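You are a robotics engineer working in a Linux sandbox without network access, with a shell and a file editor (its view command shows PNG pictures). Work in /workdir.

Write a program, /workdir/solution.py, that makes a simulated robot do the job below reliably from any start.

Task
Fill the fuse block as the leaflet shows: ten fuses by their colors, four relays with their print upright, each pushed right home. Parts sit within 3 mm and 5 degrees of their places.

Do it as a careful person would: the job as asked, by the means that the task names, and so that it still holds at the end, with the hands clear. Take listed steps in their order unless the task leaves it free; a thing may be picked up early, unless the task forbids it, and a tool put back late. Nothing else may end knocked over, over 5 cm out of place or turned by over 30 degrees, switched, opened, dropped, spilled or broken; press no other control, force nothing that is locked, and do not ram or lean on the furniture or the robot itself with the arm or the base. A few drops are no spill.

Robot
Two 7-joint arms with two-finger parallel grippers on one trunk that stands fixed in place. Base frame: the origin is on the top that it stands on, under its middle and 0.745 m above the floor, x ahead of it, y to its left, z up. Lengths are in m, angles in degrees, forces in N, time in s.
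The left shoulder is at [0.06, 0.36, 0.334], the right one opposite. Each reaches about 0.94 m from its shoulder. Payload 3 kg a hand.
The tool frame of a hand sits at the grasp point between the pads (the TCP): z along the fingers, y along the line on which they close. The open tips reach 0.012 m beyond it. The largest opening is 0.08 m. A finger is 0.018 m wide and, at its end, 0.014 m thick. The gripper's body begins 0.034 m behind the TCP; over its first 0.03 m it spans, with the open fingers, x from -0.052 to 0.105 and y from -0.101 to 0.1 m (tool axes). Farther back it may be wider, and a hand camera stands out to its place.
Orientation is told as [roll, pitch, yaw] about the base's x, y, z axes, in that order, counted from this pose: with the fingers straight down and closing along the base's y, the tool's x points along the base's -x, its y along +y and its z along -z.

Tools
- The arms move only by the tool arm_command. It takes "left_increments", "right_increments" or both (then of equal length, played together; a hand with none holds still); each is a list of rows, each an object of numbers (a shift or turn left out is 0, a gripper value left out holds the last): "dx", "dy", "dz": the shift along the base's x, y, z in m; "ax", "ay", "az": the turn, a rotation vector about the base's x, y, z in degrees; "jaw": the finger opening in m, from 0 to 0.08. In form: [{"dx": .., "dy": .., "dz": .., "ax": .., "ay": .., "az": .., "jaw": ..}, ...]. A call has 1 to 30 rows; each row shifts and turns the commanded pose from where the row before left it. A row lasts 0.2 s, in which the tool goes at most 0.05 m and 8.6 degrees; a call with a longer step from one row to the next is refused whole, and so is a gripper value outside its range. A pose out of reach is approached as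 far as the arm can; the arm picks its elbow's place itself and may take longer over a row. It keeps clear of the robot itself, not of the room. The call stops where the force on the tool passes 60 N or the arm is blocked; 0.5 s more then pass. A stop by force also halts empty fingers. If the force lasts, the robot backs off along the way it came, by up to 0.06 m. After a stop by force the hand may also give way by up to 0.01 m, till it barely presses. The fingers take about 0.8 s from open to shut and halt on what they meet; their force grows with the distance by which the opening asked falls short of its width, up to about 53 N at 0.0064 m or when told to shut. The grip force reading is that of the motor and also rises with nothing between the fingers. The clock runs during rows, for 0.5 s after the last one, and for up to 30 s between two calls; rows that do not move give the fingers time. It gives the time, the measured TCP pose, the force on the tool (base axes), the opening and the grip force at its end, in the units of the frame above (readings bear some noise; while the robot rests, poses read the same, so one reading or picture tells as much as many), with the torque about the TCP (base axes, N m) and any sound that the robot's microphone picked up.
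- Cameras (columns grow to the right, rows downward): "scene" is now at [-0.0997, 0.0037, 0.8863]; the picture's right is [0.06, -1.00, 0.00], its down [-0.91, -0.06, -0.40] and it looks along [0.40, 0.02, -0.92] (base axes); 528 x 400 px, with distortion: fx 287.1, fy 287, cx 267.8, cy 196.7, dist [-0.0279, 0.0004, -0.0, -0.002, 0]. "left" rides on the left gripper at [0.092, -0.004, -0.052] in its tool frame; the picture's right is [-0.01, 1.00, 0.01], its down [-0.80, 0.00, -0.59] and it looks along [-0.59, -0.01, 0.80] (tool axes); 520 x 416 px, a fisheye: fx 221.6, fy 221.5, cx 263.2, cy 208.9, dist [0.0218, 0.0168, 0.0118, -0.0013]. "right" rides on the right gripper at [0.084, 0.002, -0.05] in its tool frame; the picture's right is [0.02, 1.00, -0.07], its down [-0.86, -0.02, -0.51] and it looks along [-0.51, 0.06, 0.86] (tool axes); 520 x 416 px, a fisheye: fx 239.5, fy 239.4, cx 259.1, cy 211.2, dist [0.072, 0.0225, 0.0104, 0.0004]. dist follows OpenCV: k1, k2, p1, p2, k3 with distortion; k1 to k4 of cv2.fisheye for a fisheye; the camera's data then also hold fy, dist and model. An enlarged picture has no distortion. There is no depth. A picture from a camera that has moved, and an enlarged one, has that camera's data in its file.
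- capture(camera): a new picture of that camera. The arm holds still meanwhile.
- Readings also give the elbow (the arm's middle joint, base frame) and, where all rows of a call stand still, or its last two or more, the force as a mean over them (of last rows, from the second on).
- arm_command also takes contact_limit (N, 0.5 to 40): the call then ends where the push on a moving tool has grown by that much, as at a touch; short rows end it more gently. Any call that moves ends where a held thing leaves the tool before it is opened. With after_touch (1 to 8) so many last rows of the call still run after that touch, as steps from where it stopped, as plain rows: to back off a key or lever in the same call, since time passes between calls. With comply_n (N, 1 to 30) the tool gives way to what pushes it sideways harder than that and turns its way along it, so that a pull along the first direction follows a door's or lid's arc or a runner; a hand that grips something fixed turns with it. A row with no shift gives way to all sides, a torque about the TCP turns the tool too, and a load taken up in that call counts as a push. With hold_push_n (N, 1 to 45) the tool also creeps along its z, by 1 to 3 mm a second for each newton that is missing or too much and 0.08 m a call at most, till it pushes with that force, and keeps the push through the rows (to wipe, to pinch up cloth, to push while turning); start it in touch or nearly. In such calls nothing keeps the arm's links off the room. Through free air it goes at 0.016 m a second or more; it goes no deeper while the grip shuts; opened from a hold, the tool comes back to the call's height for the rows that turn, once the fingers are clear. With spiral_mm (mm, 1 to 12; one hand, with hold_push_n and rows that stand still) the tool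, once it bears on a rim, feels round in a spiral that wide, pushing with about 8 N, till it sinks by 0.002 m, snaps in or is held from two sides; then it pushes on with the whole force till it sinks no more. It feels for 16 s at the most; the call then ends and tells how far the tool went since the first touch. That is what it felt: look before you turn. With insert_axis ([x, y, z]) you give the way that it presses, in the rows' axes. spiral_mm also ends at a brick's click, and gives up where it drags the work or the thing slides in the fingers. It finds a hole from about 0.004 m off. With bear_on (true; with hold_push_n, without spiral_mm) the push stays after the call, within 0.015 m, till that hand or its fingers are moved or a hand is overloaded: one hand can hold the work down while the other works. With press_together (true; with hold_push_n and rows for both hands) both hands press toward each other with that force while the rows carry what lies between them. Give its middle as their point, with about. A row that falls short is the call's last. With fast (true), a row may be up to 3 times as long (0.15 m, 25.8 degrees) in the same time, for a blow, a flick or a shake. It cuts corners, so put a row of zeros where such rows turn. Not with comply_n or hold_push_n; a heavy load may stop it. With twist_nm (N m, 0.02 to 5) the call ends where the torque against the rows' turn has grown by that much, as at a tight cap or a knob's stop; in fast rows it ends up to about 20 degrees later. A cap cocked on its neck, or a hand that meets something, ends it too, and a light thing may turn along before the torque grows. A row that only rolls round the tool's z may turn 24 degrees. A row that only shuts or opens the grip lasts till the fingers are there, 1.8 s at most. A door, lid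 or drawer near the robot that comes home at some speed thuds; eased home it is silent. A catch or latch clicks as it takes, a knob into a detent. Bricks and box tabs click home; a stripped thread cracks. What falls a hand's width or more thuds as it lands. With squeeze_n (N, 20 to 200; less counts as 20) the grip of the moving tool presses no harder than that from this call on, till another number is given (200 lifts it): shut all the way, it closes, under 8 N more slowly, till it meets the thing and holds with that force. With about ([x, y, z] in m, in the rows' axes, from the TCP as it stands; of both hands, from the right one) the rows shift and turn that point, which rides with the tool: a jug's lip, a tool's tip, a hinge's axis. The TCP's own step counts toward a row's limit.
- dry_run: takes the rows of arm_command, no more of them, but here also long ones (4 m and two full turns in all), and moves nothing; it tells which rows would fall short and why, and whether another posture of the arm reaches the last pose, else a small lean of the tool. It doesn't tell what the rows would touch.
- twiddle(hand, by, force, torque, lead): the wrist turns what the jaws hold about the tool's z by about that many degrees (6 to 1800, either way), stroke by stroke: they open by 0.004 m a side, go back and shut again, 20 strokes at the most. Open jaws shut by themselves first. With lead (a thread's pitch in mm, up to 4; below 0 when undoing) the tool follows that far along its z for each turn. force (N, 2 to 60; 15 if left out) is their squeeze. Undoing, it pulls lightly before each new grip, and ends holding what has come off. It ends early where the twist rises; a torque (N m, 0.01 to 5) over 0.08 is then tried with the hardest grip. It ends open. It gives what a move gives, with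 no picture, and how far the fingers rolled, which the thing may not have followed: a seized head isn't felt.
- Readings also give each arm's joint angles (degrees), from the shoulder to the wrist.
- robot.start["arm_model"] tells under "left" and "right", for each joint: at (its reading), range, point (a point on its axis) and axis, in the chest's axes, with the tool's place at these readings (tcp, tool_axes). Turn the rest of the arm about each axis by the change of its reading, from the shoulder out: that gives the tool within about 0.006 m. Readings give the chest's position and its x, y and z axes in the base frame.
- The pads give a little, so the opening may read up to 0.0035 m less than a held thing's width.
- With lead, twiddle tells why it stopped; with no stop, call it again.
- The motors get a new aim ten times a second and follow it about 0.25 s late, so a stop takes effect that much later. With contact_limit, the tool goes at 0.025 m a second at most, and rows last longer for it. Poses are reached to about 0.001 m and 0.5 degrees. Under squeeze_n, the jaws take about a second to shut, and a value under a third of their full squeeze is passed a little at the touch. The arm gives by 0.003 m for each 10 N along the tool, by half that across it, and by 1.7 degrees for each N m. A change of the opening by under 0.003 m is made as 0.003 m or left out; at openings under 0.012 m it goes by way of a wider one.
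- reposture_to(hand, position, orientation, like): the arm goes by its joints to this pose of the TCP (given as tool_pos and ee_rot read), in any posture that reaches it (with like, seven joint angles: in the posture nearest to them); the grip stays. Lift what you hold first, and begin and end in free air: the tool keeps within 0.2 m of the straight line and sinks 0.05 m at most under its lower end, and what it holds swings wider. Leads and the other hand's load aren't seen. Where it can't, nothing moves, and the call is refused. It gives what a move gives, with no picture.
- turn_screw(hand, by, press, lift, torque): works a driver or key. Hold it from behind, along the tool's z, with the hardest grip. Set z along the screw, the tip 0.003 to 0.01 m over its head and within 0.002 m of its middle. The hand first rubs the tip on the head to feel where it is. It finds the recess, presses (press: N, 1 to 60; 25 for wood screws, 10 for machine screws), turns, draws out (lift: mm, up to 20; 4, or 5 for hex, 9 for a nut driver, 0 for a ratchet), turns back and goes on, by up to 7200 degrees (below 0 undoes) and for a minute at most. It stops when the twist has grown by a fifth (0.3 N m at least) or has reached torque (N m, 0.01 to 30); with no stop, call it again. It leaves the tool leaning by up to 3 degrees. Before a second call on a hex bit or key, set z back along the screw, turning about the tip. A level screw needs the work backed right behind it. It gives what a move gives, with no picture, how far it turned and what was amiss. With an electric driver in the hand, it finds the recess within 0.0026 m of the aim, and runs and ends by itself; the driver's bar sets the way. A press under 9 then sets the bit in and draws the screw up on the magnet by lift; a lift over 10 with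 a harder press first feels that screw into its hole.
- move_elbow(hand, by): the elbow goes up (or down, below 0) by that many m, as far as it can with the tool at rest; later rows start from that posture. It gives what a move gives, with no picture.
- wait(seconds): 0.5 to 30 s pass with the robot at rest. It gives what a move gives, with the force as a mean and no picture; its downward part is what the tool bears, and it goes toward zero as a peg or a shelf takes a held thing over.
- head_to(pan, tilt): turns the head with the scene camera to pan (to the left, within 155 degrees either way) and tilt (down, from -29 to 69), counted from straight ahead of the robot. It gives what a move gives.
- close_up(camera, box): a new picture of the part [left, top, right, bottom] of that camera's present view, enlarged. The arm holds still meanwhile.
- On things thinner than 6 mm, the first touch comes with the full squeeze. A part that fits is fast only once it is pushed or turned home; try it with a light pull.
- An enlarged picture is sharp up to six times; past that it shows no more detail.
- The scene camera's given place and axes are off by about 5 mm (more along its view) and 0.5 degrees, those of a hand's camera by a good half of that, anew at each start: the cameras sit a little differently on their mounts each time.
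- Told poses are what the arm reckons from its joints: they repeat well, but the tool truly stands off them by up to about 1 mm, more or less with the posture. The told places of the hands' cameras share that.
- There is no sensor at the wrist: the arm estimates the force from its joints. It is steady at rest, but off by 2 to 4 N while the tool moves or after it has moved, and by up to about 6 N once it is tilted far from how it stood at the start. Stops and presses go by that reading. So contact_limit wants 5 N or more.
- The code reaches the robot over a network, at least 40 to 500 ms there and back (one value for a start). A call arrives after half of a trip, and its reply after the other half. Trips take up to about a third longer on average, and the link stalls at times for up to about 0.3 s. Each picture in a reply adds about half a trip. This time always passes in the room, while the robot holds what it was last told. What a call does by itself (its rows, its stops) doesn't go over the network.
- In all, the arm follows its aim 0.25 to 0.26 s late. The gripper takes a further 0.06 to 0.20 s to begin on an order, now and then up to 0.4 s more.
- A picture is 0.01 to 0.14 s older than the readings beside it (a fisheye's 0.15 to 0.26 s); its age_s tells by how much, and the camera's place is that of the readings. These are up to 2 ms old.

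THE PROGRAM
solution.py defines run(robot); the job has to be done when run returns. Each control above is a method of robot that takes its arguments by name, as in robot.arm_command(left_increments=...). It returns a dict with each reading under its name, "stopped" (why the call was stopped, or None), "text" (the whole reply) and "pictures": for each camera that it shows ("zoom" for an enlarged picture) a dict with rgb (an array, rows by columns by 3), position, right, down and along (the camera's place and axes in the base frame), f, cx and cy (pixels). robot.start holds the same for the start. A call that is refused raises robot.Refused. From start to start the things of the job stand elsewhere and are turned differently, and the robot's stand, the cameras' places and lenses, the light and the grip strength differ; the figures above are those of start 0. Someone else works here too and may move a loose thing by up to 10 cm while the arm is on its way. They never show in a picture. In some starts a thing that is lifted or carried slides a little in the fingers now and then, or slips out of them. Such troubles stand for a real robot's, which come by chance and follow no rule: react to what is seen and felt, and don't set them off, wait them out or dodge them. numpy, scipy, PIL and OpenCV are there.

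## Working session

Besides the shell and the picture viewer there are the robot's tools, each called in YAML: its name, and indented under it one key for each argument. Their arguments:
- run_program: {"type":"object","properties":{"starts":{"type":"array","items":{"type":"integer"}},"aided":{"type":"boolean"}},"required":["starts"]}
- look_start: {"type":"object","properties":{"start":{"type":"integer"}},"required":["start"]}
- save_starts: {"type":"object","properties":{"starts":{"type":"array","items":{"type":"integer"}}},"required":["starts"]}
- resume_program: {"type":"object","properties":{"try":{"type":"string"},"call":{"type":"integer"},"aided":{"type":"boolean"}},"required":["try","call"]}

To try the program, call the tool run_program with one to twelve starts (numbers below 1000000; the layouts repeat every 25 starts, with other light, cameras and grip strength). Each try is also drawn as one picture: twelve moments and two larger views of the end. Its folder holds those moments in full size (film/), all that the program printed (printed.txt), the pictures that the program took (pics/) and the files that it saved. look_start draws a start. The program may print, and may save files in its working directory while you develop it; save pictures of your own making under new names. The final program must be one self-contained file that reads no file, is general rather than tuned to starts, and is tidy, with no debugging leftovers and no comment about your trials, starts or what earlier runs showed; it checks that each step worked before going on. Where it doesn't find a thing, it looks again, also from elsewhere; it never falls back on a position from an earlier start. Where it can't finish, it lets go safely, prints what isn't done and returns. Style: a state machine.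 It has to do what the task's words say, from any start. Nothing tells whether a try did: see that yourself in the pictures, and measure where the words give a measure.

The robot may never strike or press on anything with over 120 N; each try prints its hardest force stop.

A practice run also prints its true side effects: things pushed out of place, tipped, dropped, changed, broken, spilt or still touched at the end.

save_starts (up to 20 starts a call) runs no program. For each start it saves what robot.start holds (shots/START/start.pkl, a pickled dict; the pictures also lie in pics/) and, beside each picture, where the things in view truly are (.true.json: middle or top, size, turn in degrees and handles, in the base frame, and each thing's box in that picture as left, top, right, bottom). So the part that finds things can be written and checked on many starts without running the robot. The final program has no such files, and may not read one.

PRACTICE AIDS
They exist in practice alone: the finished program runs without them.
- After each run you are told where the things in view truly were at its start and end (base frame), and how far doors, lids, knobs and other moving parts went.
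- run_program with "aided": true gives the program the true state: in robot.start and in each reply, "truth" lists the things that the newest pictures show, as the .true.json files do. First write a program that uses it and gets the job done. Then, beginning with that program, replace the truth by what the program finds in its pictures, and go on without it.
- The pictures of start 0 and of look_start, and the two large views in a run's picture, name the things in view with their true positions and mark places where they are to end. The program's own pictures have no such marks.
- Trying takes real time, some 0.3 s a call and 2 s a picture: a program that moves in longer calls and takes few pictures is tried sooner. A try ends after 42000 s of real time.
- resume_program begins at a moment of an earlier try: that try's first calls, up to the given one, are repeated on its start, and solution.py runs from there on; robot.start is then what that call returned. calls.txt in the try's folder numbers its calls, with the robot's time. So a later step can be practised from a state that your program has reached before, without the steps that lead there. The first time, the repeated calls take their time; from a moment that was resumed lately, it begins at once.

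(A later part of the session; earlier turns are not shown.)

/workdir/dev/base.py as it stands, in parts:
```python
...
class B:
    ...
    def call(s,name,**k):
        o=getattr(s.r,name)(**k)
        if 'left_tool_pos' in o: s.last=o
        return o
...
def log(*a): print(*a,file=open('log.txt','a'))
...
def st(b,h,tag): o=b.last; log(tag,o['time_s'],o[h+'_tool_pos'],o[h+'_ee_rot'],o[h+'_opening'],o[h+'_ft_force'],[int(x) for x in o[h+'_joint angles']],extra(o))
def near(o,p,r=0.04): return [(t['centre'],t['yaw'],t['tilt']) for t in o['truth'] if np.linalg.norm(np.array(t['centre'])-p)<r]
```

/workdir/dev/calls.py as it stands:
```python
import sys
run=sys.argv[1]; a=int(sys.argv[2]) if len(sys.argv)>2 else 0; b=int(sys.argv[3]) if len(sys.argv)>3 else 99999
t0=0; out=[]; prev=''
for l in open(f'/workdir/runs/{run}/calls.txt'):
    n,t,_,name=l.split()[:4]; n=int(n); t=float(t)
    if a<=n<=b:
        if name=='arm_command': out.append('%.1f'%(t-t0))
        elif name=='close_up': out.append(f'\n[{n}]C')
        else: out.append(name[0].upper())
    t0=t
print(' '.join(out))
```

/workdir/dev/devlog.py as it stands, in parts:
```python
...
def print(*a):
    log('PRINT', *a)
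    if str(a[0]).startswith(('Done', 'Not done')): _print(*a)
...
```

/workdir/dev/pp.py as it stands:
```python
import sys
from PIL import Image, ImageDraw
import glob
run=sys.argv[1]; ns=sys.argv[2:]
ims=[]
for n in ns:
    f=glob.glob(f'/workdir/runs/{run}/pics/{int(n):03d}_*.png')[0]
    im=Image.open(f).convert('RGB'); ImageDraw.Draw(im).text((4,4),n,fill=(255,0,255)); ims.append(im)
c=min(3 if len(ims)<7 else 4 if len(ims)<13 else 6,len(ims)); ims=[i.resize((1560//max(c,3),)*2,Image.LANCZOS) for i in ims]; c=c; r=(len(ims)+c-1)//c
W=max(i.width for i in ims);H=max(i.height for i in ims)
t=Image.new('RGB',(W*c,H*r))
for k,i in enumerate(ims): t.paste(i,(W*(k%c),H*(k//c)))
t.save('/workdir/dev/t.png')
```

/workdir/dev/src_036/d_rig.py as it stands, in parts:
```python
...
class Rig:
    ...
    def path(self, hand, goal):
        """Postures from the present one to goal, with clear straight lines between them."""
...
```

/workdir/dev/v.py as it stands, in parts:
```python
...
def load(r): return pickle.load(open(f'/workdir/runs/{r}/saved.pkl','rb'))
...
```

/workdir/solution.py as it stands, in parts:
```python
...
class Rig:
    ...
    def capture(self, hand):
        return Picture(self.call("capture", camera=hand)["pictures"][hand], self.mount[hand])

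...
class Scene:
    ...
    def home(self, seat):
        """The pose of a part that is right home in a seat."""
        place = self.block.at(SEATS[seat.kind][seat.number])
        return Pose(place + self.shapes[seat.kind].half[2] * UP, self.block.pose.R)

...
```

```bash
cd /workdir; cat dev/base.py | head -60; ls dev; cp solution.py dev/final_036.py; cp -r dev/src dev/src_036
```

```text
import numpy as np, cv2, pickle, time
from scipy.spatial.transform import Rotation as Rot
R0=np.diag([-1.,1,-1])
def rpy2R(r): return Rot.from_euler('xyz',r,degrees=True).as_matrix()@R0
def R2rpy(R): return Rot.from_matrix(R@R0).as_euler('xyz',degrees=True)
class B:
    def __init__(s,robot):
        s.r=robot; s.last=robot.start; s.n=0; s.saved={}
    def call(s,name,**k):
        o=getattr(s.r,name)(**k)
        if 'left_tool_pos' in o: s.last=o
        return o
    def pose(s,h): return np.array(s.last[h+'_tool_pos']),rpy2R(s.last[h+'_ee_rot'])
    def move(s,h,p,R=None,jaw=None,step=0.04,**k):
        p0,Ra=s.pose(h)
        R=Ra if R is None else R
        d=np.array(p)-p0; rv=Rot.from_matrix(R@Ra.T).as_rotvec(degrees=True)
        n=int(max(1,np.ceil(np.linalg.norm(d)/step),np.ceil(np.linalg.norm(rv)/8)))
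        row=dict(zip(['dx','dy','dz','ax','ay','az'],map(float,np.r_[d,rv]/n)))
        if jaw is not None: row['jaw']=jaw
        while n>0:
            o=s.call('arm_command',**{h+'_increments':[row]*min(n,30)},**k); n-=30
            if o['stopped']: print('STOP',o['stopped']); break
        return o
    def cap(s,cam,name):
        o=s.call('capture',camera=cam); s.saved[name]=(o['pictures'][cam],{k:v for k,v in s.last.items() if k!='pictures'},o.get('truth')); return o
    def zoom(s,cam,box,name):
        o=s.call('close_up',camera=cam,box=box); s.saved[name]=(o['pictures']['zoom'],{k:v for k,v in s.last.items() if k!='pictures'},o.get('truth')); return o
    def dump(s): pickle.dump(s.saved,open('saved.pkl','wb'))
def project(pic,P):
    P=np.atleast_2d(P)-pic['position']; q=np.stack([P@pic['right'],P@pic['down'],P@pic['along']],-1)
    m=pic.get('model'); fy=pic.get('fy',pic['f'])
    if m=='fisheye':
        r=np.hypot(q[:,0],q[:,1]); t=np.arctan2(r,q[:,2]); k=pic['dist']
        s=t*(1+k[0]*t**2+k[1]*t**4+k[2]*t**6+k[3]*t**8)/np.maximum(r,1e-9); x,y=q[:,0]*s,q[:,1]*s
    else: x,y=q[:,0]/q[:,2],q[:,1]/q[:,2]
    return np.stack([pic['f']*x+pic['cx'],fy*y+pic['cy']],-1)
def boxof(pic,P,pad=0):
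    u=project(pic,P); lo=u.min(0)-pad; hi=u.max(0)+pad
    return [int(max(0,lo[0])),int(max(0,lo[1])),int(min(520,hi[0])),int(min(416,hi[1]))]
def camT(start,h):
    pic=start['pictures'][h]; p=np.array(start[h+'_tool_pos']); R=rpy2R(start[h+'_ee_rot'])
    return R.T@(pic['position']-p), R.T@np.stack([pic['right'],pic['down'],pic['along']],1)
def lookpose(start,h,target,along,right,dist):
    t,C=camT(start,h); a=np.array(along,float); a/=np.linalg.norm(a); r=np.array(right,float); r-=a*(a@r); r/=np.linalg.norm(r)
    R=np.stack([r,np.cross(a,r),a],1)@C.T; R=Rot.from_matrix(R).as_matrix()
    return np.array(target)-a*dist-R@t,R
def zbox(pic,P,half):
    u=project(pic,P)[0]; return [int(u[0]-half),int(u[1]-half),int(u[0]-half)+2*half,int(u[1]-half)+2*half]
def extra(o): return [l for l in o['text'].split('\n') if not l.startswith(('left_','right_','left joints','right joints','chest','head','time'))] or ''

def log(*a): print(*a,file=open('log.txt','a'))
def campic(b,h):
    p,Rr=b.pose(h); t,C=camT(b.r.start,h); pic=dict(b.r.start['pictures'][h]); pic['position']=p+Rr@t
    pic['right'],pic['down'],pic['along']=(Rr@C).T; return pic
def st(b,h,tag): o=b.last; log(tag,o['time_s'],o[h+'_tool_pos'],o[h+'_ee_rot'],o[h+'_opening'],o[h+'_ft_force'],[int(x) for x in o[h+'_joint angles']],extra(o))
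def near(o,p,r=0.04): return [(t['centre'],t['yaw'],t['tilt']) for t in o['truth'] if np.linalg.norm(np.array(t['centre'])-p)<r]
ba.py
base.py
build.sh
cache_012_start0.pkl
cache_012_start1.pkl
cache_012_start10.pkl
cache_012_start11.pkl
cache_012_start2.pkl
cache_012_start3.pkl
cache_012_start5.pkl
cache_012_start6.pkl
cache_012_start7.pkl
cache_012_start8.pkl
cache_012_start9.pkl
cache_013_start12.pkl
cache_013_start13.pkl
cache_013_start14.pkl
cache_013_start15.pkl
cache_013_start16.pkl
cache_013_start17.pkl
cache_013_start18.pkl
cache_013_start19.pkl
cache_013_start20.pkl
cache_013_start21.pkl
cache_013_start22.pkl
cache_013_start29.pkl
calls.py
cases0.pkl
chk.py
col.pkl
devlog.py
e1.py
e2.py
e3.py
e4.py
e5.py
e6.py
e7.py
ed.py
endchk.py
ends.py
exp_handover.py
fake.py
g.py
ins.py
ins2.py
ins3.py
ins4.py
lib.py
lint.py
m0.png
m1.png
m2.png
mont.py
moves.pkl
o1
o2
post.pkl
pp.py
pv.py
recal.py
recal2.py
refus.py
res0.pkl
res1.pkl
s0.txt
s1.txt
sim.py
slips.py
solution_019.py
src
src_014
src_030
src_033
t.png
t0.png
t1.png
t1.py
t10.py
t11.py
t12.py
t13.py
t14.py
t15.py
t16.py
t17.py
t18.py
t19.py
t2.png
t2.py
t20.py
t21.py
t22.py
t23.py
t24.py
t25.py
t26.py
t27.py
t28.py
t29.py
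t3.py
t30.py
t31.py
t32.py
t33.py
t34.py
t35.py
t36.py
t37.py
t38.py
t39.py
t4.py
t40.py
t41.py
t42.py
t43.py
t5.py
t6.py
t7.py
t8.py
t9.py
tconf.py
tile.py
tilt.py
top.py
tops.pkl
tprint.py
tr.py
trace.py
v.py
w1.py
w2.py
w3.py
w4.py
w5.py
x_depth.py
x_probe.py
x_roll.py
x_stick.py
x_stuck.py
x_survey.py
x_tilt.py
```

```bash
cd /workdir; python dev/pp.py 036_start1014 581 587 594 595 607 643 && echo ok
```

```text
ok
```

View /workdir/dev/t.png

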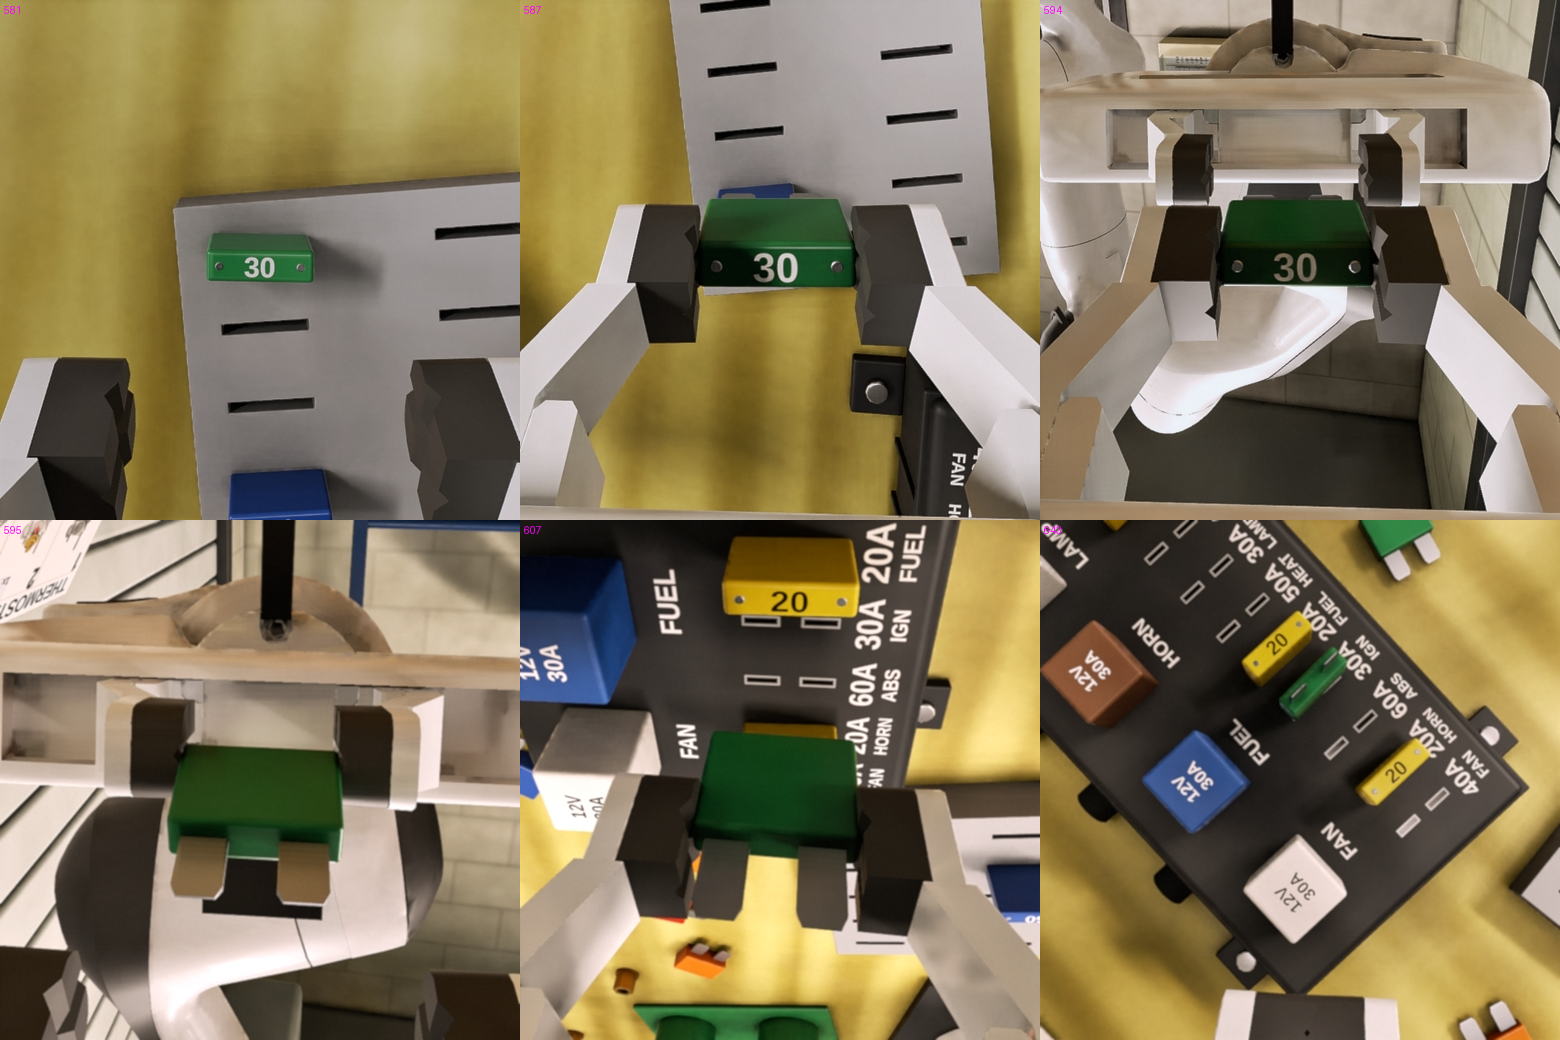

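```bash
cd /workdir
cat > dev/x_push.py <<'E'

def run(robot):
    b=B(robot); o=robot.start
    h=min(('left','right'),key=lambda h:o[h+'_tool_pos'][2])
    def tr():
        o=robot.capture(camera=h); log('   truth',near(o,np.array(b.last[h+'_tool_pos'])-[0,0,.02],.03))
    st(b,h,'start'); tr()
    rest=np.array(o[h+'_ft_force'])*[1,1,0]; load=np.zeros(3)
    for i in range(22):
        s=np.r_[0.2*load[:2],-2]*1e-3
        o=b.call('arm_command',**{h+'_increments':[dict(dx=s[0],dy=s[1],dz=s[2]),{},{}]})
        st(b,h,'push'); load=np.array(o[h+'_ft_force'])-rest
        if o['stopped'] or 'snap' in o['text'] or load[2]>50: break
    tr()
E
cat dev/base.py dev/x_push.py > solution.py
```

```text
(no output)
```

resume_program:
  try: "036_start1024"
  call: 189
  aided: true

```text
start 1024: the program ran to its end; ended at 280 s after 13 calls; force stops 1, the hardest at 76 N; side effects: cube relay3 is still touched; picture: runs/037_start1024/film.png
truly, at the start (base frame, m): maxi fuse middle [0.264, 0.048, 0.001], turned -166.0 degrees; maxi fuse middle [0.196, 0.241, 0.001], turned -8.0 degrees; maxi fuse middle [0.337, 0.12, 0.018], turned 180.0 degrees; maxi fuse middle [0.169, 0.023, 0.001], turned -46.0 degrees; maxi fuse middle [0.401, 0.144, 0.018], turned 180.0 degrees; maxi fuse middle [0.318, 0.251, 0.001], turned 120.0 degrees; maxi fuse middle [0.4, 0.12, 0.018], turned 175.0 degrees; maxi fuse middle [0.4, 0.096, 0.018], turned -177.0 degrees; maxi fuse middle [0.337, 0.073, 0.018], turned 0.0 degrees; maxi fuse middle [0.444, 0.021, 0.001], turned -170.0 degrees; cube relay middle [0.208, -0.305, 0.021], turned -39.0 degrees; cube relay middle [0.201, -0.356, 0.021], turned 123.0 degrees; cube relay middle [0.437, -0.251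, 0.01], turned 55.0 degrees; cube relay middle [0.331, -0.283, 0.01], turned 19.0 degrees; outlet nut middle [0.532, 0.361, 0.002], turned -92.0 degrees; outlet nut middle [0.471, 0.348, 0.002], turned -141.0 degrees
truly, at the end (base frame, m): maxi fuse middle [0.264, 0.048, 0.001], turned -166.0 degrees; maxi fuse middle [0.337, 0.12, 0.018], turned 180.0 degrees; maxi fuse middle [0.401, 0.144, 0.018], turned 180.0 degrees; maxi fuse middle [0.318, 0.251, 0.001], turned 120.0 degrees; maxi fuse middle [0.4, 0.12, 0.018], turned 175.0 degrees; maxi fuse middle [0.4, 0.096, 0.018], turned -177.0 degrees; maxi fuse middle [0.337, 0.073, 0.018], turned 0.0 degrees; maxi fuse middle [0.444, 0.021, 0.001], turned -170.0 degrees; cube relay middle [0.208, -0.305, 0.021], turned -39.0 degrees; cube relay middle [0.201, -0.356, 0.021], turned 123.0 degrees; cube relay middle [0.373, -0.029, 0.042], turned -2.0 degrees; cube relay middle [0.331, -0.283, 0.01], turned 19.0 degrees; fuse holder middle [0.369, 0.12, 0.005], turned -90.0 degrees; leaflet middle [0.607, -0.112, 0.129], turned -84.0 degrees; relay holder middle [0.233, -0.335, 0.005], turned -98.0 degrees; scrap dish middle [0.309, 0.684, 0.012], turned -56.0 degrees
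```

```bash
cd /workdir; cut -c1-420 runs/037_start1024/log.txt
```

```text
start 266.9 [0.3752, -0.0279, 0.0695] [-1.7, 3.8, -2.7] 0.0258 [-2.3, -0.8, 2.8] [44, 17, 2, 142, 2, 24, 46] ['the right tool went since the first touch: [0.0009, 0.0013, 0.0001]', 'stopped in row 1 (right hand): it sank and bears again, or is held from two sides; the commanded pose is now the measured one']
   truth [([0.374, -0.028, 0.051], -2.0, 4)]
push 268.1 [0.3752, -0.0278, 0.0691] [-1.7, 3.8, -2.7] 0.0258 [-3.7, -1.4, 6.8] [44, 17, 2, 142, 2, 24, 46] 
push 269.3 [0.3753, -0.0279, 0.0685] [-1.8, 3.9, -2.6] 0.0258 [-4.3, -2.3, 10.8] [44, 17, 2, 142, 2, 24, 46] 
push 270.5 [0.3752, -0.0281, 0.0681] [-1.6, 3.8, -2.6] 0.0258 [-4.1, -1.1, 14.0] [43, 17, 2, 142, 2, 24, 46] 
push 271.6 [0.375, -0.028, 0.0665] [-1.7, 3.6, -2.6] 0.0262 [-3.7, -3.3, 15.8] [44, 17, 2, 142, 2, 23, 46] 
push 272.8 [0.375, -0.028, 0.0665] [-1.7, 3.6, -2.6] 0.0262 [-4.5, -4.1, 19.8] [44, 17, 2, 142, 2, 23, 46] 
push 274.0 [0.3749, -0.028, 0.0661] [-1.5, 3.5, -2.5] 0.0262 [-4.3, -3.1, 25.0] [44, 17, 2, 142, 2, 23, 46] 
push 275.1 [0.3748, -0.0281, 0.0658] [-1.3, 3.4, -2.5] 0.0262 [-4.0, -2.3, 28.6] [44, 17, 2, 142, 2, 23, 46] 
push 276.3 [0.375, -0.028, 0.0654] [-1.4, 3.4, -2.5] 0.0262 [-5.6, -2.4, 32.2] [44, 17, 2, 142, 2, 23, 46] 
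push 277.5 [0.375, -0.0285, 0.0646] [-1.3, 3.2, -2.5] 0.0262 [-2.3, -2.7, 34.9] [44, 17, 2, 142, 2, 22, 46] 
push 278.6 [0.375, -0.0284, 0.0642] [-1.3, 3.2, -2.5] 0.0262 [-3.0, -3.8, 39.2] [44, 17, 2, 142, 2, 22, 46] 
push 279.6 [0.3736, -0.0288, 0.0593] [-1.1, 3.2, -2.5] 0.0262 [-3.5, 1.5, 0.5] [44, 18, 2, 143, 2, 21, 46] ['heard: snap', 'stops so far: 1, the hardest at 76 N', 'stopped in row 2 (right hand): the force on the tool passed its limit at 76 N (the readings are from after the stop); the commanded pose is now the measured one']
   truth [([0.373, -0.029, 0.042], -2.0, 1)]
```

resume_program:
  try: "036_start1024"
  call: 255
  aided: true

```text
start 1024: the program ran to its end; ended at 374 s after 10 calls; force stops 1, the hardest at 115 N; side effects: cube relay1 is still touched; picture: runs/038_start1024/film.png
truly, at the start (base frame, m): maxi fuse middle [0.264, 0.048, 0.001], turned -166.0 degrees; maxi fuse middle [0.196, 0.241, 0.001], turned -8.0 degrees; maxi fuse middle [0.337, 0.12, 0.018], turned 180.0 degrees; maxi fuse middle [0.169, 0.023, 0.001], turned -46.0 degrees; maxi fuse middle [0.401, 0.144, 0.018], turned 180.0 degrees; maxi fuse middle [0.318, 0.251, 0.001], turned 120.0 degrees; maxi fuse middle [0.4, 0.12, 0.018], turned 175.0 degrees; maxi fuse middle [0.4, 0.096, 0.018], turned -177.0 degrees; maxi fuse middle [0.337, 0.073, 0.018], turned 0.0 degrees; maxi fuse middle [0.444, 0.021, 0.001], turned -170.0 degrees; cube relay middle [0.208, -0.305, 0.021], turned -39.0 degrees; cube relay middle [0.201, -0.356, 0.021], turned 123.0 degrees; cube relay middle [0.437, -0.251, 0.01], turned 55.0 degrees; cube relay middle [0.331, -0.283, 0.01], turned 19.0 degrees; outlet nut middle [0.532, 0.361, 0.002],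 turned -92.0 degrees; outlet nut middle [0.471, 0.348, 0.002], turned -141.0 degrees
truly, at the end (base frame, m): maxi fuse middle [0.264, 0.048, 0.001], turned -166.0 degrees; maxi fuse middle [0.196, 0.241, 0.001], turned -8.0 degrees; maxi fuse middle [0.337, 0.12, 0.018], turned 180.0 degrees; maxi fuse middle [0.169, 0.023, 0.001], turned -46.0 degrees; maxi fuse middle [0.401, 0.144, 0.018], turned 180.0 degrees; maxi fuse middle [0.318, 0.251, 0.001], turned 120.0 degrees; maxi fuse middle [0.4, 0.12, 0.018], turned 175.0 degrees; maxi fuse middle [0.4, 0.096, 0.018], turned -177.0 degrees; maxi fuse middle [0.337, 0.073, 0.018], turned 0.0 degrees; maxi fuse middle [0.444, 0.021, 0.001], turned -170.0 degrees; cube relay middle [0.208, -0.305, 0.021], turned -39.0 degrees; cube relay middle [0.201, -0.356, 0.021], turned 123.0 degrees; cube relay middle [0.373, -0.029, 0.042], turned -2.0 degrees; cube relay middle [0.371, -0.082, 0.042], turned -2.0 degrees; fuse holder middle [0.369, 0.12, 0.005], turned -90.0 degrees; leaflet middle [0.607, -0.112, 0.129], turned -84.0 degrees
```

```bash
cd /workdir; cut -c1-300 runs/038_start1024/log.txt; grep -h -B14 "INSERTED" runs/035_start208/log.txt | cut -c1-200 | sed -n '1,16p;66,96p'
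```

```text
start 364.5 [0.3708, -0.0818, 0.0665] [-1.2, 0.2, -2.5] 0.0262 [-2.1, 0.4, 1.2] [54, 13, -10, 151, 6, 16, 40] ['the right tool went since the first touch: [-0.0007, 0.0016, -0.0052]', 'stops so far: 1, the hardest at 115 N', 'stopped in row 1 (right hand): it sank and bears again, or is held from tw
   truth [([0.371, -0.082, 0.048], -2.0, 2)]
push 365.8 [0.3708, -0.0817, 0.0665] [-1.2, 0.2, -2.4] 0.0262 [-3.3, -1.0, 6.2] [54, 13, -11, 151, 6, 16, 40] ['stops so far: 1, the hardest at 115 N']
push 367.0 [0.3708, -0.0817, 0.0665] [-1.3, 0.3, -2.4] 0.0258 [-4.7, -2.3, 11.9] [54, 13, -11, 151, 6, 16, 40] ['stops so far: 1, the hardest at 115 N']
push 368.1 [0.3708, -0.0818, 0.0663] [-1.2, 0.2, -2.4] 0.0258 [-5.1, -1.3, 16.2] [54, 13, -10, 151, 6, 16, 39] ['stops so far: 1, the hardest at 115 N']
push 369.3 [0.3708, -0.082, 0.0658] [-1.0, 0.0, -2.4] 0.0258 [-2.8, -1.8, 20.5] [54, 13, -10, 151, 6, 16, 40] ['stops so far: 1, the hardest at 115 N']
push 370.5 [0.3708, -0.082, 0.0655] [-1.1, 0.0, -2.4] 0.0258 [-3.5, -2.3, 24.2] [54, 13, -10, 151, 6, 15, 40] ['stops so far: 1, the hardest at 115 N']
push 371.6 [0.3706, -0.0817, 0.0651] [-1.1, 0.0, -2.4] 0.0262 [-4.1, -3.0, 27.8] [54, 13, -10, 151, 6, 15, 40] ['stops so far: 1, the hardest at 115 N']
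push 372.8 [0.371, -0.0817, 0.0643] [-0.9, -0.1, -2.4] 0.0262 [-3.9, -2.0, 32.1] [54, 13, -10, 151, 6, 15, 39] ['stops so far: 1, the hardest at 115 N']
push 374.0 [0.3717, -0.0825, 0.0603] [-0.4, -0.1, -2.4] 0.0262 [1.7, 1.2, 25.3] [53, 14, -9, 151, 8, 14, 38] ['heard: snap', 'stops so far: 1, the hardest at 115 N']
   truth [([0.371, -0.082, 0.042], -2.0, 0)]
== INSERT relay 1 from the left
   #245 464.4 repos l [0.3744, -0.2, 0.1297] [-0.3, -0.1, -99.7] 0.0255 [-1.0, 0.7, 1.3] [49, 31, 11, 106, -8, 43, -33] dq 1 
   #246 467.6 repos l [0.371, -0.0136, 0.1244] [0.0, -0.6, -173.0] 0.0255 [-1.1, -0.4, -0.3] [41, 11, 8, 140, -2, 29, -121] dq 3 
   #247 dry every row is in reach
   #248 469.2 arm_c l [0.3712, -0.0138, 0.1245] [0.0, -0.6, -172.9] 0.0255 [-1.3, -0.4, 0.0] [41, 11, 8, 139, -2, 29, -121]  
   #249 470.7 arm_c l [0.3718, -0.0142, 0.0944] [0.0, -0.6, -172.9] 0.0255 [-1.4, -0.6, 1.4] [41, 15, 7, 139, -3, 25, -120]  
   #250 close_up left [172, 198, 340, 358] wall 490 cpu 99
  GRIP 0.63 [ 0.5  0.2 -0. ] [ 0.1 -1.  -0.1] *
  GRIP 0.63 [ 0.5  0.2 -0. ] [ 0.1 -1.  -0.4] 
  GRIP 0.47 [ 0.5  0.3 -2.7] [ 0.  -8.8 -0.3] 
   #251 474.0 arm_c l [0.3706, -0.0142, 0.0663] [0.0, 0.3, -173.3] 0.0255 [-0.7, -0.5, 1.3] [45, 19, 4, 139, -5, 20, -119]  
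   #252 476.2 arm_c l [0.3708, -0.0139, 0.0592] [0.0, 0.3, -173.3] 0.0255 [-1.7, 0.7, 0.8] [45, 21, 4, 139, -5, 19, -118]  stopped in row 6 (left hand): TOUCH; the commanded pose now lies on the row's
   #253 480.0 arm_c l [0.3707, -0.0137, 0.0539] [0.0, 0.3, -173.2] 0.0255 [-0.4, 0.0, 0.6] [44, 21, 4, 139, -5, 19, -118]  the left went: [0.0, 0.0, -0.0044] | heard: snap | stopped in row 1 (left han
ENTERED 10.4
INSERTED True [ 0.  -0.4 -0.3]
--
== INSERT fuse 2 from the left
   #510 945.5 repos r [0.3189, -0.0273, 0.1248] [0.2, -0.6, 96.9] 0.0266 [-0.8, 1.7, 1.8] [46, 2, 5, 152, 0, 24, -45] dq 6 
   #511 dry every row is in reach
   #512 947.1 arm_c r [0.3189, -0.0272, 0.1248] [0.2, -0.6, 96.9] 0.0266 [-0.8, 1.8, 1.9] [46, 2, 5, 152, 0, 24, -45]  
   #513 948.4 arm_c r [0.3187, -0.027, 0.0957] [0.2, -0.6, 96.9] 0.0266 [-1.2, 0.6, 1.1] [46, 8, 5, 152, 0, 19, -44]  
   #514 close_up right [199, 195, 383, 371] wall 889 cpu 117
  GRIP 0.68 [0.3 0.  0.1] [0.1 0.3 0.2] *
  GRIP 0.68 [0.2 0.1 0.1] [0.3 0.4 0.3] 
  GRIP 0.67 [ 0.2 -0.   0.1] [ 0.   0.3 -0.5] 
   #515 951.4 arm_c r [0.3188, -0.0267, 0.0674] [0.4, -0.6, 97.0] 0.0266 [0.2, 0.0, 0.8] [50, 13, 1, 151, 1, 15, -46]  
   #516 953.1 arm_c r [0.3188, -0.0269, 0.064] [0.4, -0.6, 97.0] 0.0266 [0.9, -1.9, 1.4] [50, 13, 1, 151, 1, 14, -46]  stopped in row 4 (right hand): TOUCH; the commanded pose now lies on the row's li
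   #517 956.5 arm_c r [0.319, -0.0273, 0.053] [0.2, -0.7, 96.9] 0.0266 [-0.3, 0.8, 1.9] [50, 16, 1, 151, 0, 12, -45]  the right went: [0.0002, -0.0001, -0.0103] | heard: snap | stopped in row 1 (right
ENTERED 12.5
INSERTED True [ 0.6 -0.3  0.7]
--
   #571 1059.2 repos r [0.5052, -0.3809, 0.201] [-4.0, 9.8, 41.0] 0.0451 [0.0, 2.0, -1.0] [-50, -5, 51, 143, -7, 45, -35] dq 4 
   #572 1061.9 repos r [0.2999, -0.6196, 0.3601] [0.2, 0.0, -0.1] 0.0451 [0.0, -0.5, -0.1] [-38, -36, -8, 148, -5, 67, -42] dq 1 
   #573 1065.9 repos l [0.3256, -0.088, 0.1245] [0.1, 0.0, -83.5] 0.0263 [-0.8, 1.3, 0.5] [58, 15, 0, 133, 0, 31, -23] dq 2 
   #574 dry every row is in reach
   #575 1067.5 arm_c l [0.3256, -0.0878, 0.1246] [0.0, -0.1, -83.5] 0.0263 [-1.0, 1.2, 0.6] [58, 15, 0, 133, 0, 31, -23]  
   #576 1068.9 arm_c l [0.3256, -0.0874, 0.0961] [0.1, -0.1, -83.5] 0.0263 [-1.8, 1.7, 1.8] [58, 19, 0, 133, 0, 27, -23]  
   #577 close_up left [174, 196, 339, 354] wall 986 cpu 120
  GRIP 0.75 [-0.7  0.3  1.3] [ 0.8 -0.2 -0.2] 
  GRIP 0.75 [-0.7  0.3  1.3] [ 0.9 -0.3 -0. ] *
  GRIP 0.63 [-0.2  0.3  0.8] [ 0.6 34.5  0.1] 
   #578 1071.9 arm_c l [0.3251, -0.0868, 0.0696] [0.7, 0.2, -83.4] 0.0263 [-1.4, 0.9, 1.0] [59, 22, 0, 132, -2, 24, -22]  
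   #579 1073.3 arm_c l [0.3251, -0.0867, 0.0673] [0.7, 0.2, -83.5] 0.0263 [-0.5, 1.1, 1.4] [59, 23, 0, 132, -2, 23, -22]  stopped in row 3 (left hand): TOUCH; the commanded pose now lies on the row's 
   #580 1076.9 arm_c l [0.3253, -0.0863, 0.0563] [0.6, 0.6, -84.0] 0.0263 [-2.3, 1.7, 3.1] [58, 24, 0, 132, -2, 23, -22]  the left went: [0.0003, 0.0005, -0.0113] | heard: snap | stopped in row 1 (lef
ENTERED 11.3
INSERTED True [ 0.6  0.2 -0.5]
--
```

```bash
cd /workdir
cat > dev/x_snap.py <<'E'

import re
def run(robot):
    b=B(robot); o=robot.start
    h=min(('left','right'),key=lambda h:o[h+'_tool_pos'][2])
    def cmd(rows,**k): return b.call('arm_command',**{h+'_increments':rows},**k)
    def F(): return np.array(b.last[h+'_ft_force'])
    def P(): return np.array(b.last[h+'_tool_pos'])
    aim=[P()]
    def go(d,n=1,still=2,**k):
        o=cmd([dict(dx=d[0]/n,dy=d[1]/n,dz=d[2]/n)]*n+[{}]*still,**k)
        aim[0]=P() if o['stopped'] else aim[0]+d
        return o
    def to(p,**k): return go(p-aim[0],max(1,int(np.ceil(np.linalg.norm(p-aim[0])/0.005))),**k)
    def push(tag,dz=2):
        load=np.zeros(3); tr=[]
        for i in range(26):
            o=go(np.r_[0.2*load[:2],-dz]*1e-3); load=F()-[-2,-1,0]; tr.append('%.1f/%.0f'%(P()[2]*1e3,load[2]))
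            if o['stopped'] or 'snap' in o['text'] or load[2]>50 or P()[2]<0.05: break
        log(tag,'snap' in o['text'],'PEAK',re.findall(r'limit at (\d+)',o['text']),' '.join(tr),b.last[h+'_finger_force'])
        to(P())
    def jaw(w,s=200): cmd([dict(jaw=w),{}],squeeze_n=s)
    def pull():
        jaw(0.04); to(home); jaw(0); tr=[]
        for i in range(14):
            go(np.array([0,0,.003])); tr.append('%.1f/%.0f'%(P()[2]*1e3,F()[2]))
            if P()[2]>home[2]+.008: break
        log('    pull',' '.join(tr)); to(home+[0,0,.012]); to(home+[0,0,.006])
    push('first'); home=P()+[0,0,.001]
    for s in (200,200,200,200,20,20,26,26,32,32,40,40):
        pull(); jaw(0,s); push('squeeze %d'%s)
    for k in range(5):
        pull(); to(home+[0,0,.001]); to(P()); jaw(.04); to(home+[0,0,.03]); jaw(0); to(home+[0,0,.017]); push('tips'); to(home+[0,0,.03])
E
cat dev/base.py dev/x_snap.py > solution.py
```

```text
(no output)
```

resume_program:
  try: "036_start1024"
  call: 189
  aided: true

```text
start 1024: the program ran to its end; ended at 777 s after 410 calls; force stops 9, the hardest at 124 N; side effects: none; picture: runs/039_start1024/film.png
truly, at the start (base frame, m): maxi fuse middle [0.264, 0.048, 0.001], turned -166.0 degrees; maxi fuse middle [0.196, 0.241, 0.001], turned -8.0 degrees; maxi fuse middle [0.337, 0.12, 0.018], turned 180.0 degrees; maxi fuse middle [0.169, 0.023, 0.001], turned -46.0 degrees; maxi fuse middle [0.401, 0.144, 0.018], turned 180.0 degrees; maxi fuse middle [0.318, 0.251, 0.001], turned 120.0 degrees; maxi fuse middle [0.4, 0.12, 0.018], turned 175.0 degrees; maxi fuse middle [0.4, 0.096, 0.018], turned -177.0 degrees; maxi fuse middle [0.337, 0.073, 0.018], turned 0.0 degrees; maxi fuse middle [0.444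, 0.021, 0.001], turned -170.0 degrees; cube relay middle [0.208, -0.305, 0.021], turned -39.0 degrees; cube relay middle [0.201, -0.356, 0.021], turned 123.0 degrees; cube relay middle [0.437, -0.251, 0.01], turned 55.0 degrees; cube relay middle [0.331, -0.283, 0.01], turned 19.0 degrees; outlet nut middle [0.532, 0.361, 0.002], turned -92.0 degrees; outlet nut middle [0.471, 0.348, 0.002], turned -141.0 degrees
truly, at the end (base frame, m): maxi fuse middle [0.264, 0.048, 0.001], turned -166.0 degrees; maxi fuse middle [0.196, 0.241, 0.001], turned -8.0 degrees; maxi fuse middle [0.337, 0.12, 0.018], turned 180.0 degrees; maxi fuse middle [0.169, 0.023, 0.001], turned -46.0 degrees; maxi fuse middle [0.401, 0.144, 0.018], turned 180.0 degrees; maxi fuse middle [0.318, 0.251, 0.001], turned 120.0 degrees; maxi fuse middle [0.4, 0.12, 0.018], turned 175.0 degrees; maxi fuse middle [0.4, 0.096, 0.018], turned -177.0 degrees; maxi fuse middle [0.337, 0.073, 0.018], turned 0.0 degrees; maxi fuse middle [0.444, 0.021, 0.001], turned -170.0 degrees; cube relay middle [0.208, -0.305, 0.021], turned -39.0 degrees; cube relay middle [0.201, -0.356, 0.021], turned 123.0 degrees; cube relay middle [0.374, -0.024, 0.053], turned -2.0 degrees; cube relay middle [0.331, -0.283, 0.01], turned 19.0 degrees; fuse holder middle [0.369, 0.12, 0.005], turned -90.0 degrees; leaflet middle [0.607, -0.112, 0.129], turned -84.0 degrees
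```

```bash
cd /workdir; cut -c1-330 runs/039_start1024/log.txt
```

```text
first True PEAK ['78'] 69.1/6 68.5/11 68.1/15 66.3/18 66.3/22 66.0/25 65.6/29 65.3/32 64.7/35 64.2/38 61.1/1 29.5
    pull 62.0/-8 62.1/-15 65.0/-17 74.1/-0
squeeze 200 True PEAK ['107'] 69.3/8 68.8/12 68.1/14 66.8/16 66.6/20 66.3/23 65.5/28 65.2/31 64.8/36 64.3/38 61.0/0 28.9
    pull 61.9/-8 61.9/-16 71.8/-1
squeeze 200 True PEAK ['103'] 69.4/8 68.5/11 68.0/15 66.6/16 66.5/21 66.2/25 65.9/29 65.4/32 64.2/34 63.9/38 59.8/-2 29.5
    pull 62.5/-9 62.7/-17 71.9/-2
squeeze 200 True PEAK [] 69.8/7 69.2/11 68.7/14 67.2/17 67.2/20 66.7/24 66.1/29 65.6/32 64.4/34 64.2/35 57.2/24 28.9
    pull 62.2/-9 62.2/-19 71.8/0
squeeze 200 True PEAK ['68'] 71.7/14 71.7/18 71.6/22 67.4/14 67.1/19 67.1/24 66.1/27 65.7/29 64.5/31 64.1/34 60.2/1 28.7
    pull 62.5/-8 62.7/-15 65.3/-17 74.3/0
squeeze 20 True PEAK ['124'] 69.5/10 69.0/11 67.6/12 67.3/16 66.6/18 65.6/21 65.0/24 61.0/20 59.8/21 59.6/26 59.4/31 58.7/34 58.1/37 55.2/2 16.3
    pull 62.4/-10 62.4/-20 71.7/3
squeeze 20 True PEAK ['98'] 69.6/11 68.7/13 67.1/13 66.9/17 66.1/19 65.6/22 62.2/20 60.2/19 59.9/24 59.8/29 59.4/33 59.2/36 55.7/0 18.6
    pull 61.9/-8 62.1/-16 64.9/-19 73.9/-1
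squeeze 26 True PEAK [] 69.4/9 68.8/12 67.6/13 67.2/17 66.6/21 66.2/24 65.8/28 64.9/31 64.5/35 64.1/37 57.1/25 29.2
    pull 61.9/-10 62.1/-17 65.7/-18 74.2/0
squeeze 26 True PEAK [] 69.6/9 69.2/13 67.6/16 67.4/19 66.9/23 66.4/26 65.7/30 65.1/32 64.5/36 64.1/39 57.0/25 29.7
    pull 62.2/-8 62.4/-15 64.4/-16 73.9/-2
squeeze 32 True PEAK [] 69.6/11 69.3/14 67.9/15 67.7/19 67.3/22 66.9/26 66.1/28 65.3/30 64.4/32 64.0/36 58.2/28 29.6
    pull 62.7/-6 62.7/-14 65.0/-18 73.8/1
squeeze 32 True PEAK ['60'] 70.3/11 68.8/13 68.5/16 68.0/20 67.6/25 67.1/27 66.4/27 65.7/31 64.7/32 64.2/36 59.1/-2 29.2
    pull 63.5/-9 63.5/-18 72.3/3
squeeze 40 True PEAK [] 70.7/9 70.3/14 68.7/16 68.6/18 68.2/23 67.6/26 67.1/28 65.7/30 64.9/33 64.5/36 63.7/40 56.7/25 28.8
    pull 63.6/-10 63.7/-19 72.4/1
squeeze 40 True PEAK ['60'] 70.9/10 70.4/13 68.9/14 68.8/17 68.4/21 67.7/25 67.2/28 65.9/31 64.8/31 64.4/35 63.8/39 59.2/-2 29.0
    pull 63.2/-8 63.2/-19 66.5/-19 75.7/1
tips True PEAK [] 81.5/8 80.8/12 80.0/14 78.1/17 77.8/20 77.7/23 77.3/27 76.6/32 76.5/34 73.0/30 21.1
    pull 63.7/-6 63.8/-13 65.0/-18 75.4/-1
tips True PEAK [] 78.8/2 78.7/6 78.5/11 78.4/16 78.3/21 77.8/23 77.5/27 76.8/31 76.5/33 73.0/28 22.3
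    pull 63.3/-8 63.5/-17 72.9/2
tips True PEAK [] 79.3/3 79.2/8 79.0/13 78.9/15 78.2/19 77.9/24 77.3/26 76.8/30 76.7/33 73.0/28 21.6
    pull 63.2/-10 63.4/-17 66.5/-16 75.5/0
tips True PEAK ['61'] 81.9/10 81.1/13 80.3/15 78.5/16 78.4/20 77.7/22 77.2/27 76.7/31 76.6/34 73.1/2 0.6
    pull 62.1/-8 62.2/-16 63.2/-18 73.7/-1
tips False PEAK [] 83.3/15 83.3/19 83.3/23 83.2/28 83.2/33 83.2/38 83.2/42 83.2/46 83.2/51 22.6
```

```bash
cd /workdir
cat > dev/snaps.py <<'E'
import sys,glob,re,os
import numpy as np
for d in sorted(sum([glob.glob('/workdir/runs/'+p+'*') for p in sys.argv[1:]],[])):
    L=open(d+'/log.txt').read().split('\n'); state=''; out={}; prev=None
    for l in L:
        if l.startswith('=='): state=' '.join(l.split()[1:3]); prev=None; entered=None
        if l.startswith('ENTERED'): entered=float(l.split()[1])
        m=re.match(r'\s+#(\d+) [\d.]+ arm_c . \[(.*?)\] \[.*?\] [\d.]+ \[(.*?)\]',l)
        if m:
            z=float(m[2].split(',')[2]); f=float(m[3].split(',')[2])
            if 'snap' in l:
                pk=re.findall(r'limit at (\d+)',l)
                out.setdefault(state,[]).append(('sp' if 'went' in l else '%.0f/%.1f(e%s)'%(prev[1],(prev[0]-z)*1e3,entered))+('!'+pk[0] if pk else ''))
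            prev=(z,f)
    print(os.path.basename(d)[4:], ' | '.join(k[0]+k.split()[1][0]+': '+' '.join(v[:4]+[x for x in v[4:] if '!' in x]) for k,v in out.items()))
E
python dev/snaps.py 032 033 034 035
```

```text
start110 Ir: 20/3.5(e5.4) 18/4.0(e6.5) sp sp | If: 20/0.9(e6.1) 26/3.8(e5.9) 26/3.9(e6.1) 15/1.6(e7.2)
start114 Ir: 25/3.0(e5.4) 31/3.6(e6.1) 26/1.4(e4.6) 22/3.4(e6.4) | If: sp sp sp 16/1.6(e7.0)
start116 Ir: 43/1.0(e6.1) 39/3.4(e6.7) 26/3.6(e7.5) 32/3.3(e5.9) | If: 15/3.7(e8.3) 11/1.7(e9.0) sp 13/1.5(e8.8)
start120 Ir: 13/1.8(e7.3) 12/1.9(e8.7) 14/1.4(e8.4) 13/0.8(e6.2) | If: 22/1.9(e6.6) 22/2.1(e6.4) 25/3.6(e7.5) 23/2.1(e5.7)
start123 Ir: 23/2.5(e4.7) 31/2.7(e5.8) 28/3.0(e5.6) 36/0.5(e4.7) | If: sp sp sp sp
start124 Ir: 39/3.3(e5.3) 25/2.5(e7.0) 36/3.3(e5.3) 38/4.0(e5.1) | If: sp sp sp sp
start111 Ir: sp sp 13/3.7(e6.6) 19/3.4(e6.0) | If: 22/1.3(e6.7) 21/1.5(e7.6) 18/1.0(e9.1) 15/1.4(e8.2)
start115 Ir: 31/1.0(e5.5) 24/2.7(e6.2) 24/2.2(e6.7) 29/1.7(e5.5) | If: 19/1.6(e9.9) 19/2.2(e7.3) 22/2.4(e9.3) 19/1.8(e8.5)
start118 Ir: 25/2.3(e4.8) 38/3.5(e5.9) 35/3.1(e5.4) 36/3.1(e4.6) | If: 27/2.5(e6.4) 25/1.8(e6.5) 35/4.0(e6.4) 30/2.4(e6.1)
start119 Pr: 22/0.1(eNone) 35/2.1(eNone) | Ir: 26/1.5(e5.3) 21/2.5(e5.3) | If: 25/1.9(e6.7) 20/2.8(e7.8) 22/2.4(e6.7) 25/1.6(e6.8)
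start127 Ir: 17/3.9(e5.9) 20/4.3(e6.0) sp 23/3.1(e6.7) | If: 35/4.1(e7.2) 20/3.9(e6.4) 34/4.3(e7.6) 23/3.3(e8.0)
start147 Ir: 16/1.5(e6.4) 14/1.3(e8.3) 18/1.5(e7.4) 17/1.2(e6.3) | If: sp sp sp 13/1.9(e9.7)
start200 Ir: 21/3.7(e6.4) 28/3.5(e6.6) 25/3.4(e6.9) 24/4.0(e6.4) | If: 28/3.9(e6.8) 23/3.8(e6.9) 29/4.0(e6.8) 26/1.0(e7.4)
start206 Ir: 28/0.5(e6.2) 21/1.8(e6.9) 20/2.2(e5.9) 38/3.2(e5.7) | If: sp sp sp sp
start209 Ir: 17/1.5(e8.0) 18/2.8(e8.7) 18/1.6(e8.2) | Pr: 16/1.8(eNone) | If: sp sp 43/1.4(e10.2) sp
start211 Ir: 32/3.9(e5.5) 41/4.3(e4.2)!69 30/4.5(e6.1) 40/4.5(e2.9)!60 | If: sp 18/1.6(e9.7) 17/1.3(e9.1) 21/3.3(e8.2)
start212 Ir: sp sp sp sp | If: 14/3.2(e8.3) 12/1.3(e10.5) 12/1.3(e10.8) 12/1.8(e8.8)
start217 Ir: 32/4.1(e6.3) 33/4.6(e5.4) 37/4.3(e5.7) 31/4.1(e5.5) | If: sp 15/1.3(e8.0) 14/1.8(e8.6) sp
start207 Pr: 34/2.4(eNone) 36/1.6(eNone) | Ir: 25/3.0(e5.3) 26/1.0(e5.7) | If: sp 16/1.4(e7.3) 18/1.8(e7.7) 25/1.0(e7.5)
start208 Ir: sp sp sp sp | If: sp sp sp sp
start213 Ir: 27/3.9(e5.3) 19/2.7(e7.0) 14/1.5(e7.8) 17/1.7(e7.5) | If: 14/3.6(e7.6) 15/4.0(e7.5) 19/3.5(e8.5) 13/1.7(e9.6)
start221 Ir: 16/1.6(e6.1) 29/3.3(e5.6) 15/1.5(e6.8) 24/3.5(e5.8) | If: 20/4.0(e8.0) 21/4.7(e6.7) 22/5.0(e8.3) 17/4.2(e7.3)
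start222 Ir: 34/3.2(e6.5) 42/3.2(e6.6) 36/3.9(e2.3) | Pr: 17/1.8(eNone) | If: sp sp sp 14/1.4(e8.1) sp!65
start226 Ir: 25/1.7(e5.1) 38/0.2(e6.3) 35/3.3(e5.9) 46/0.7(e4.2) | If: sp sp 8/2.1(e9.7) 10/1.3(e8.4)
start227 Ir: 31/2.7(e5.9) 20/2.6(e5.9) 26/2.4(e5.8) 31/2.7(e4.9) | If: sp sp sp sp
start231 Ir: 33/4.1(e4.9) 35/4.2(e3.7) 38/3.8(e6.8)!77 35/3.9(e4.5) | If: 14/2.4(e8.5) 17/1.9(e6.1) 18/2.6(e8.3) 20/3.0(e9.5)
```

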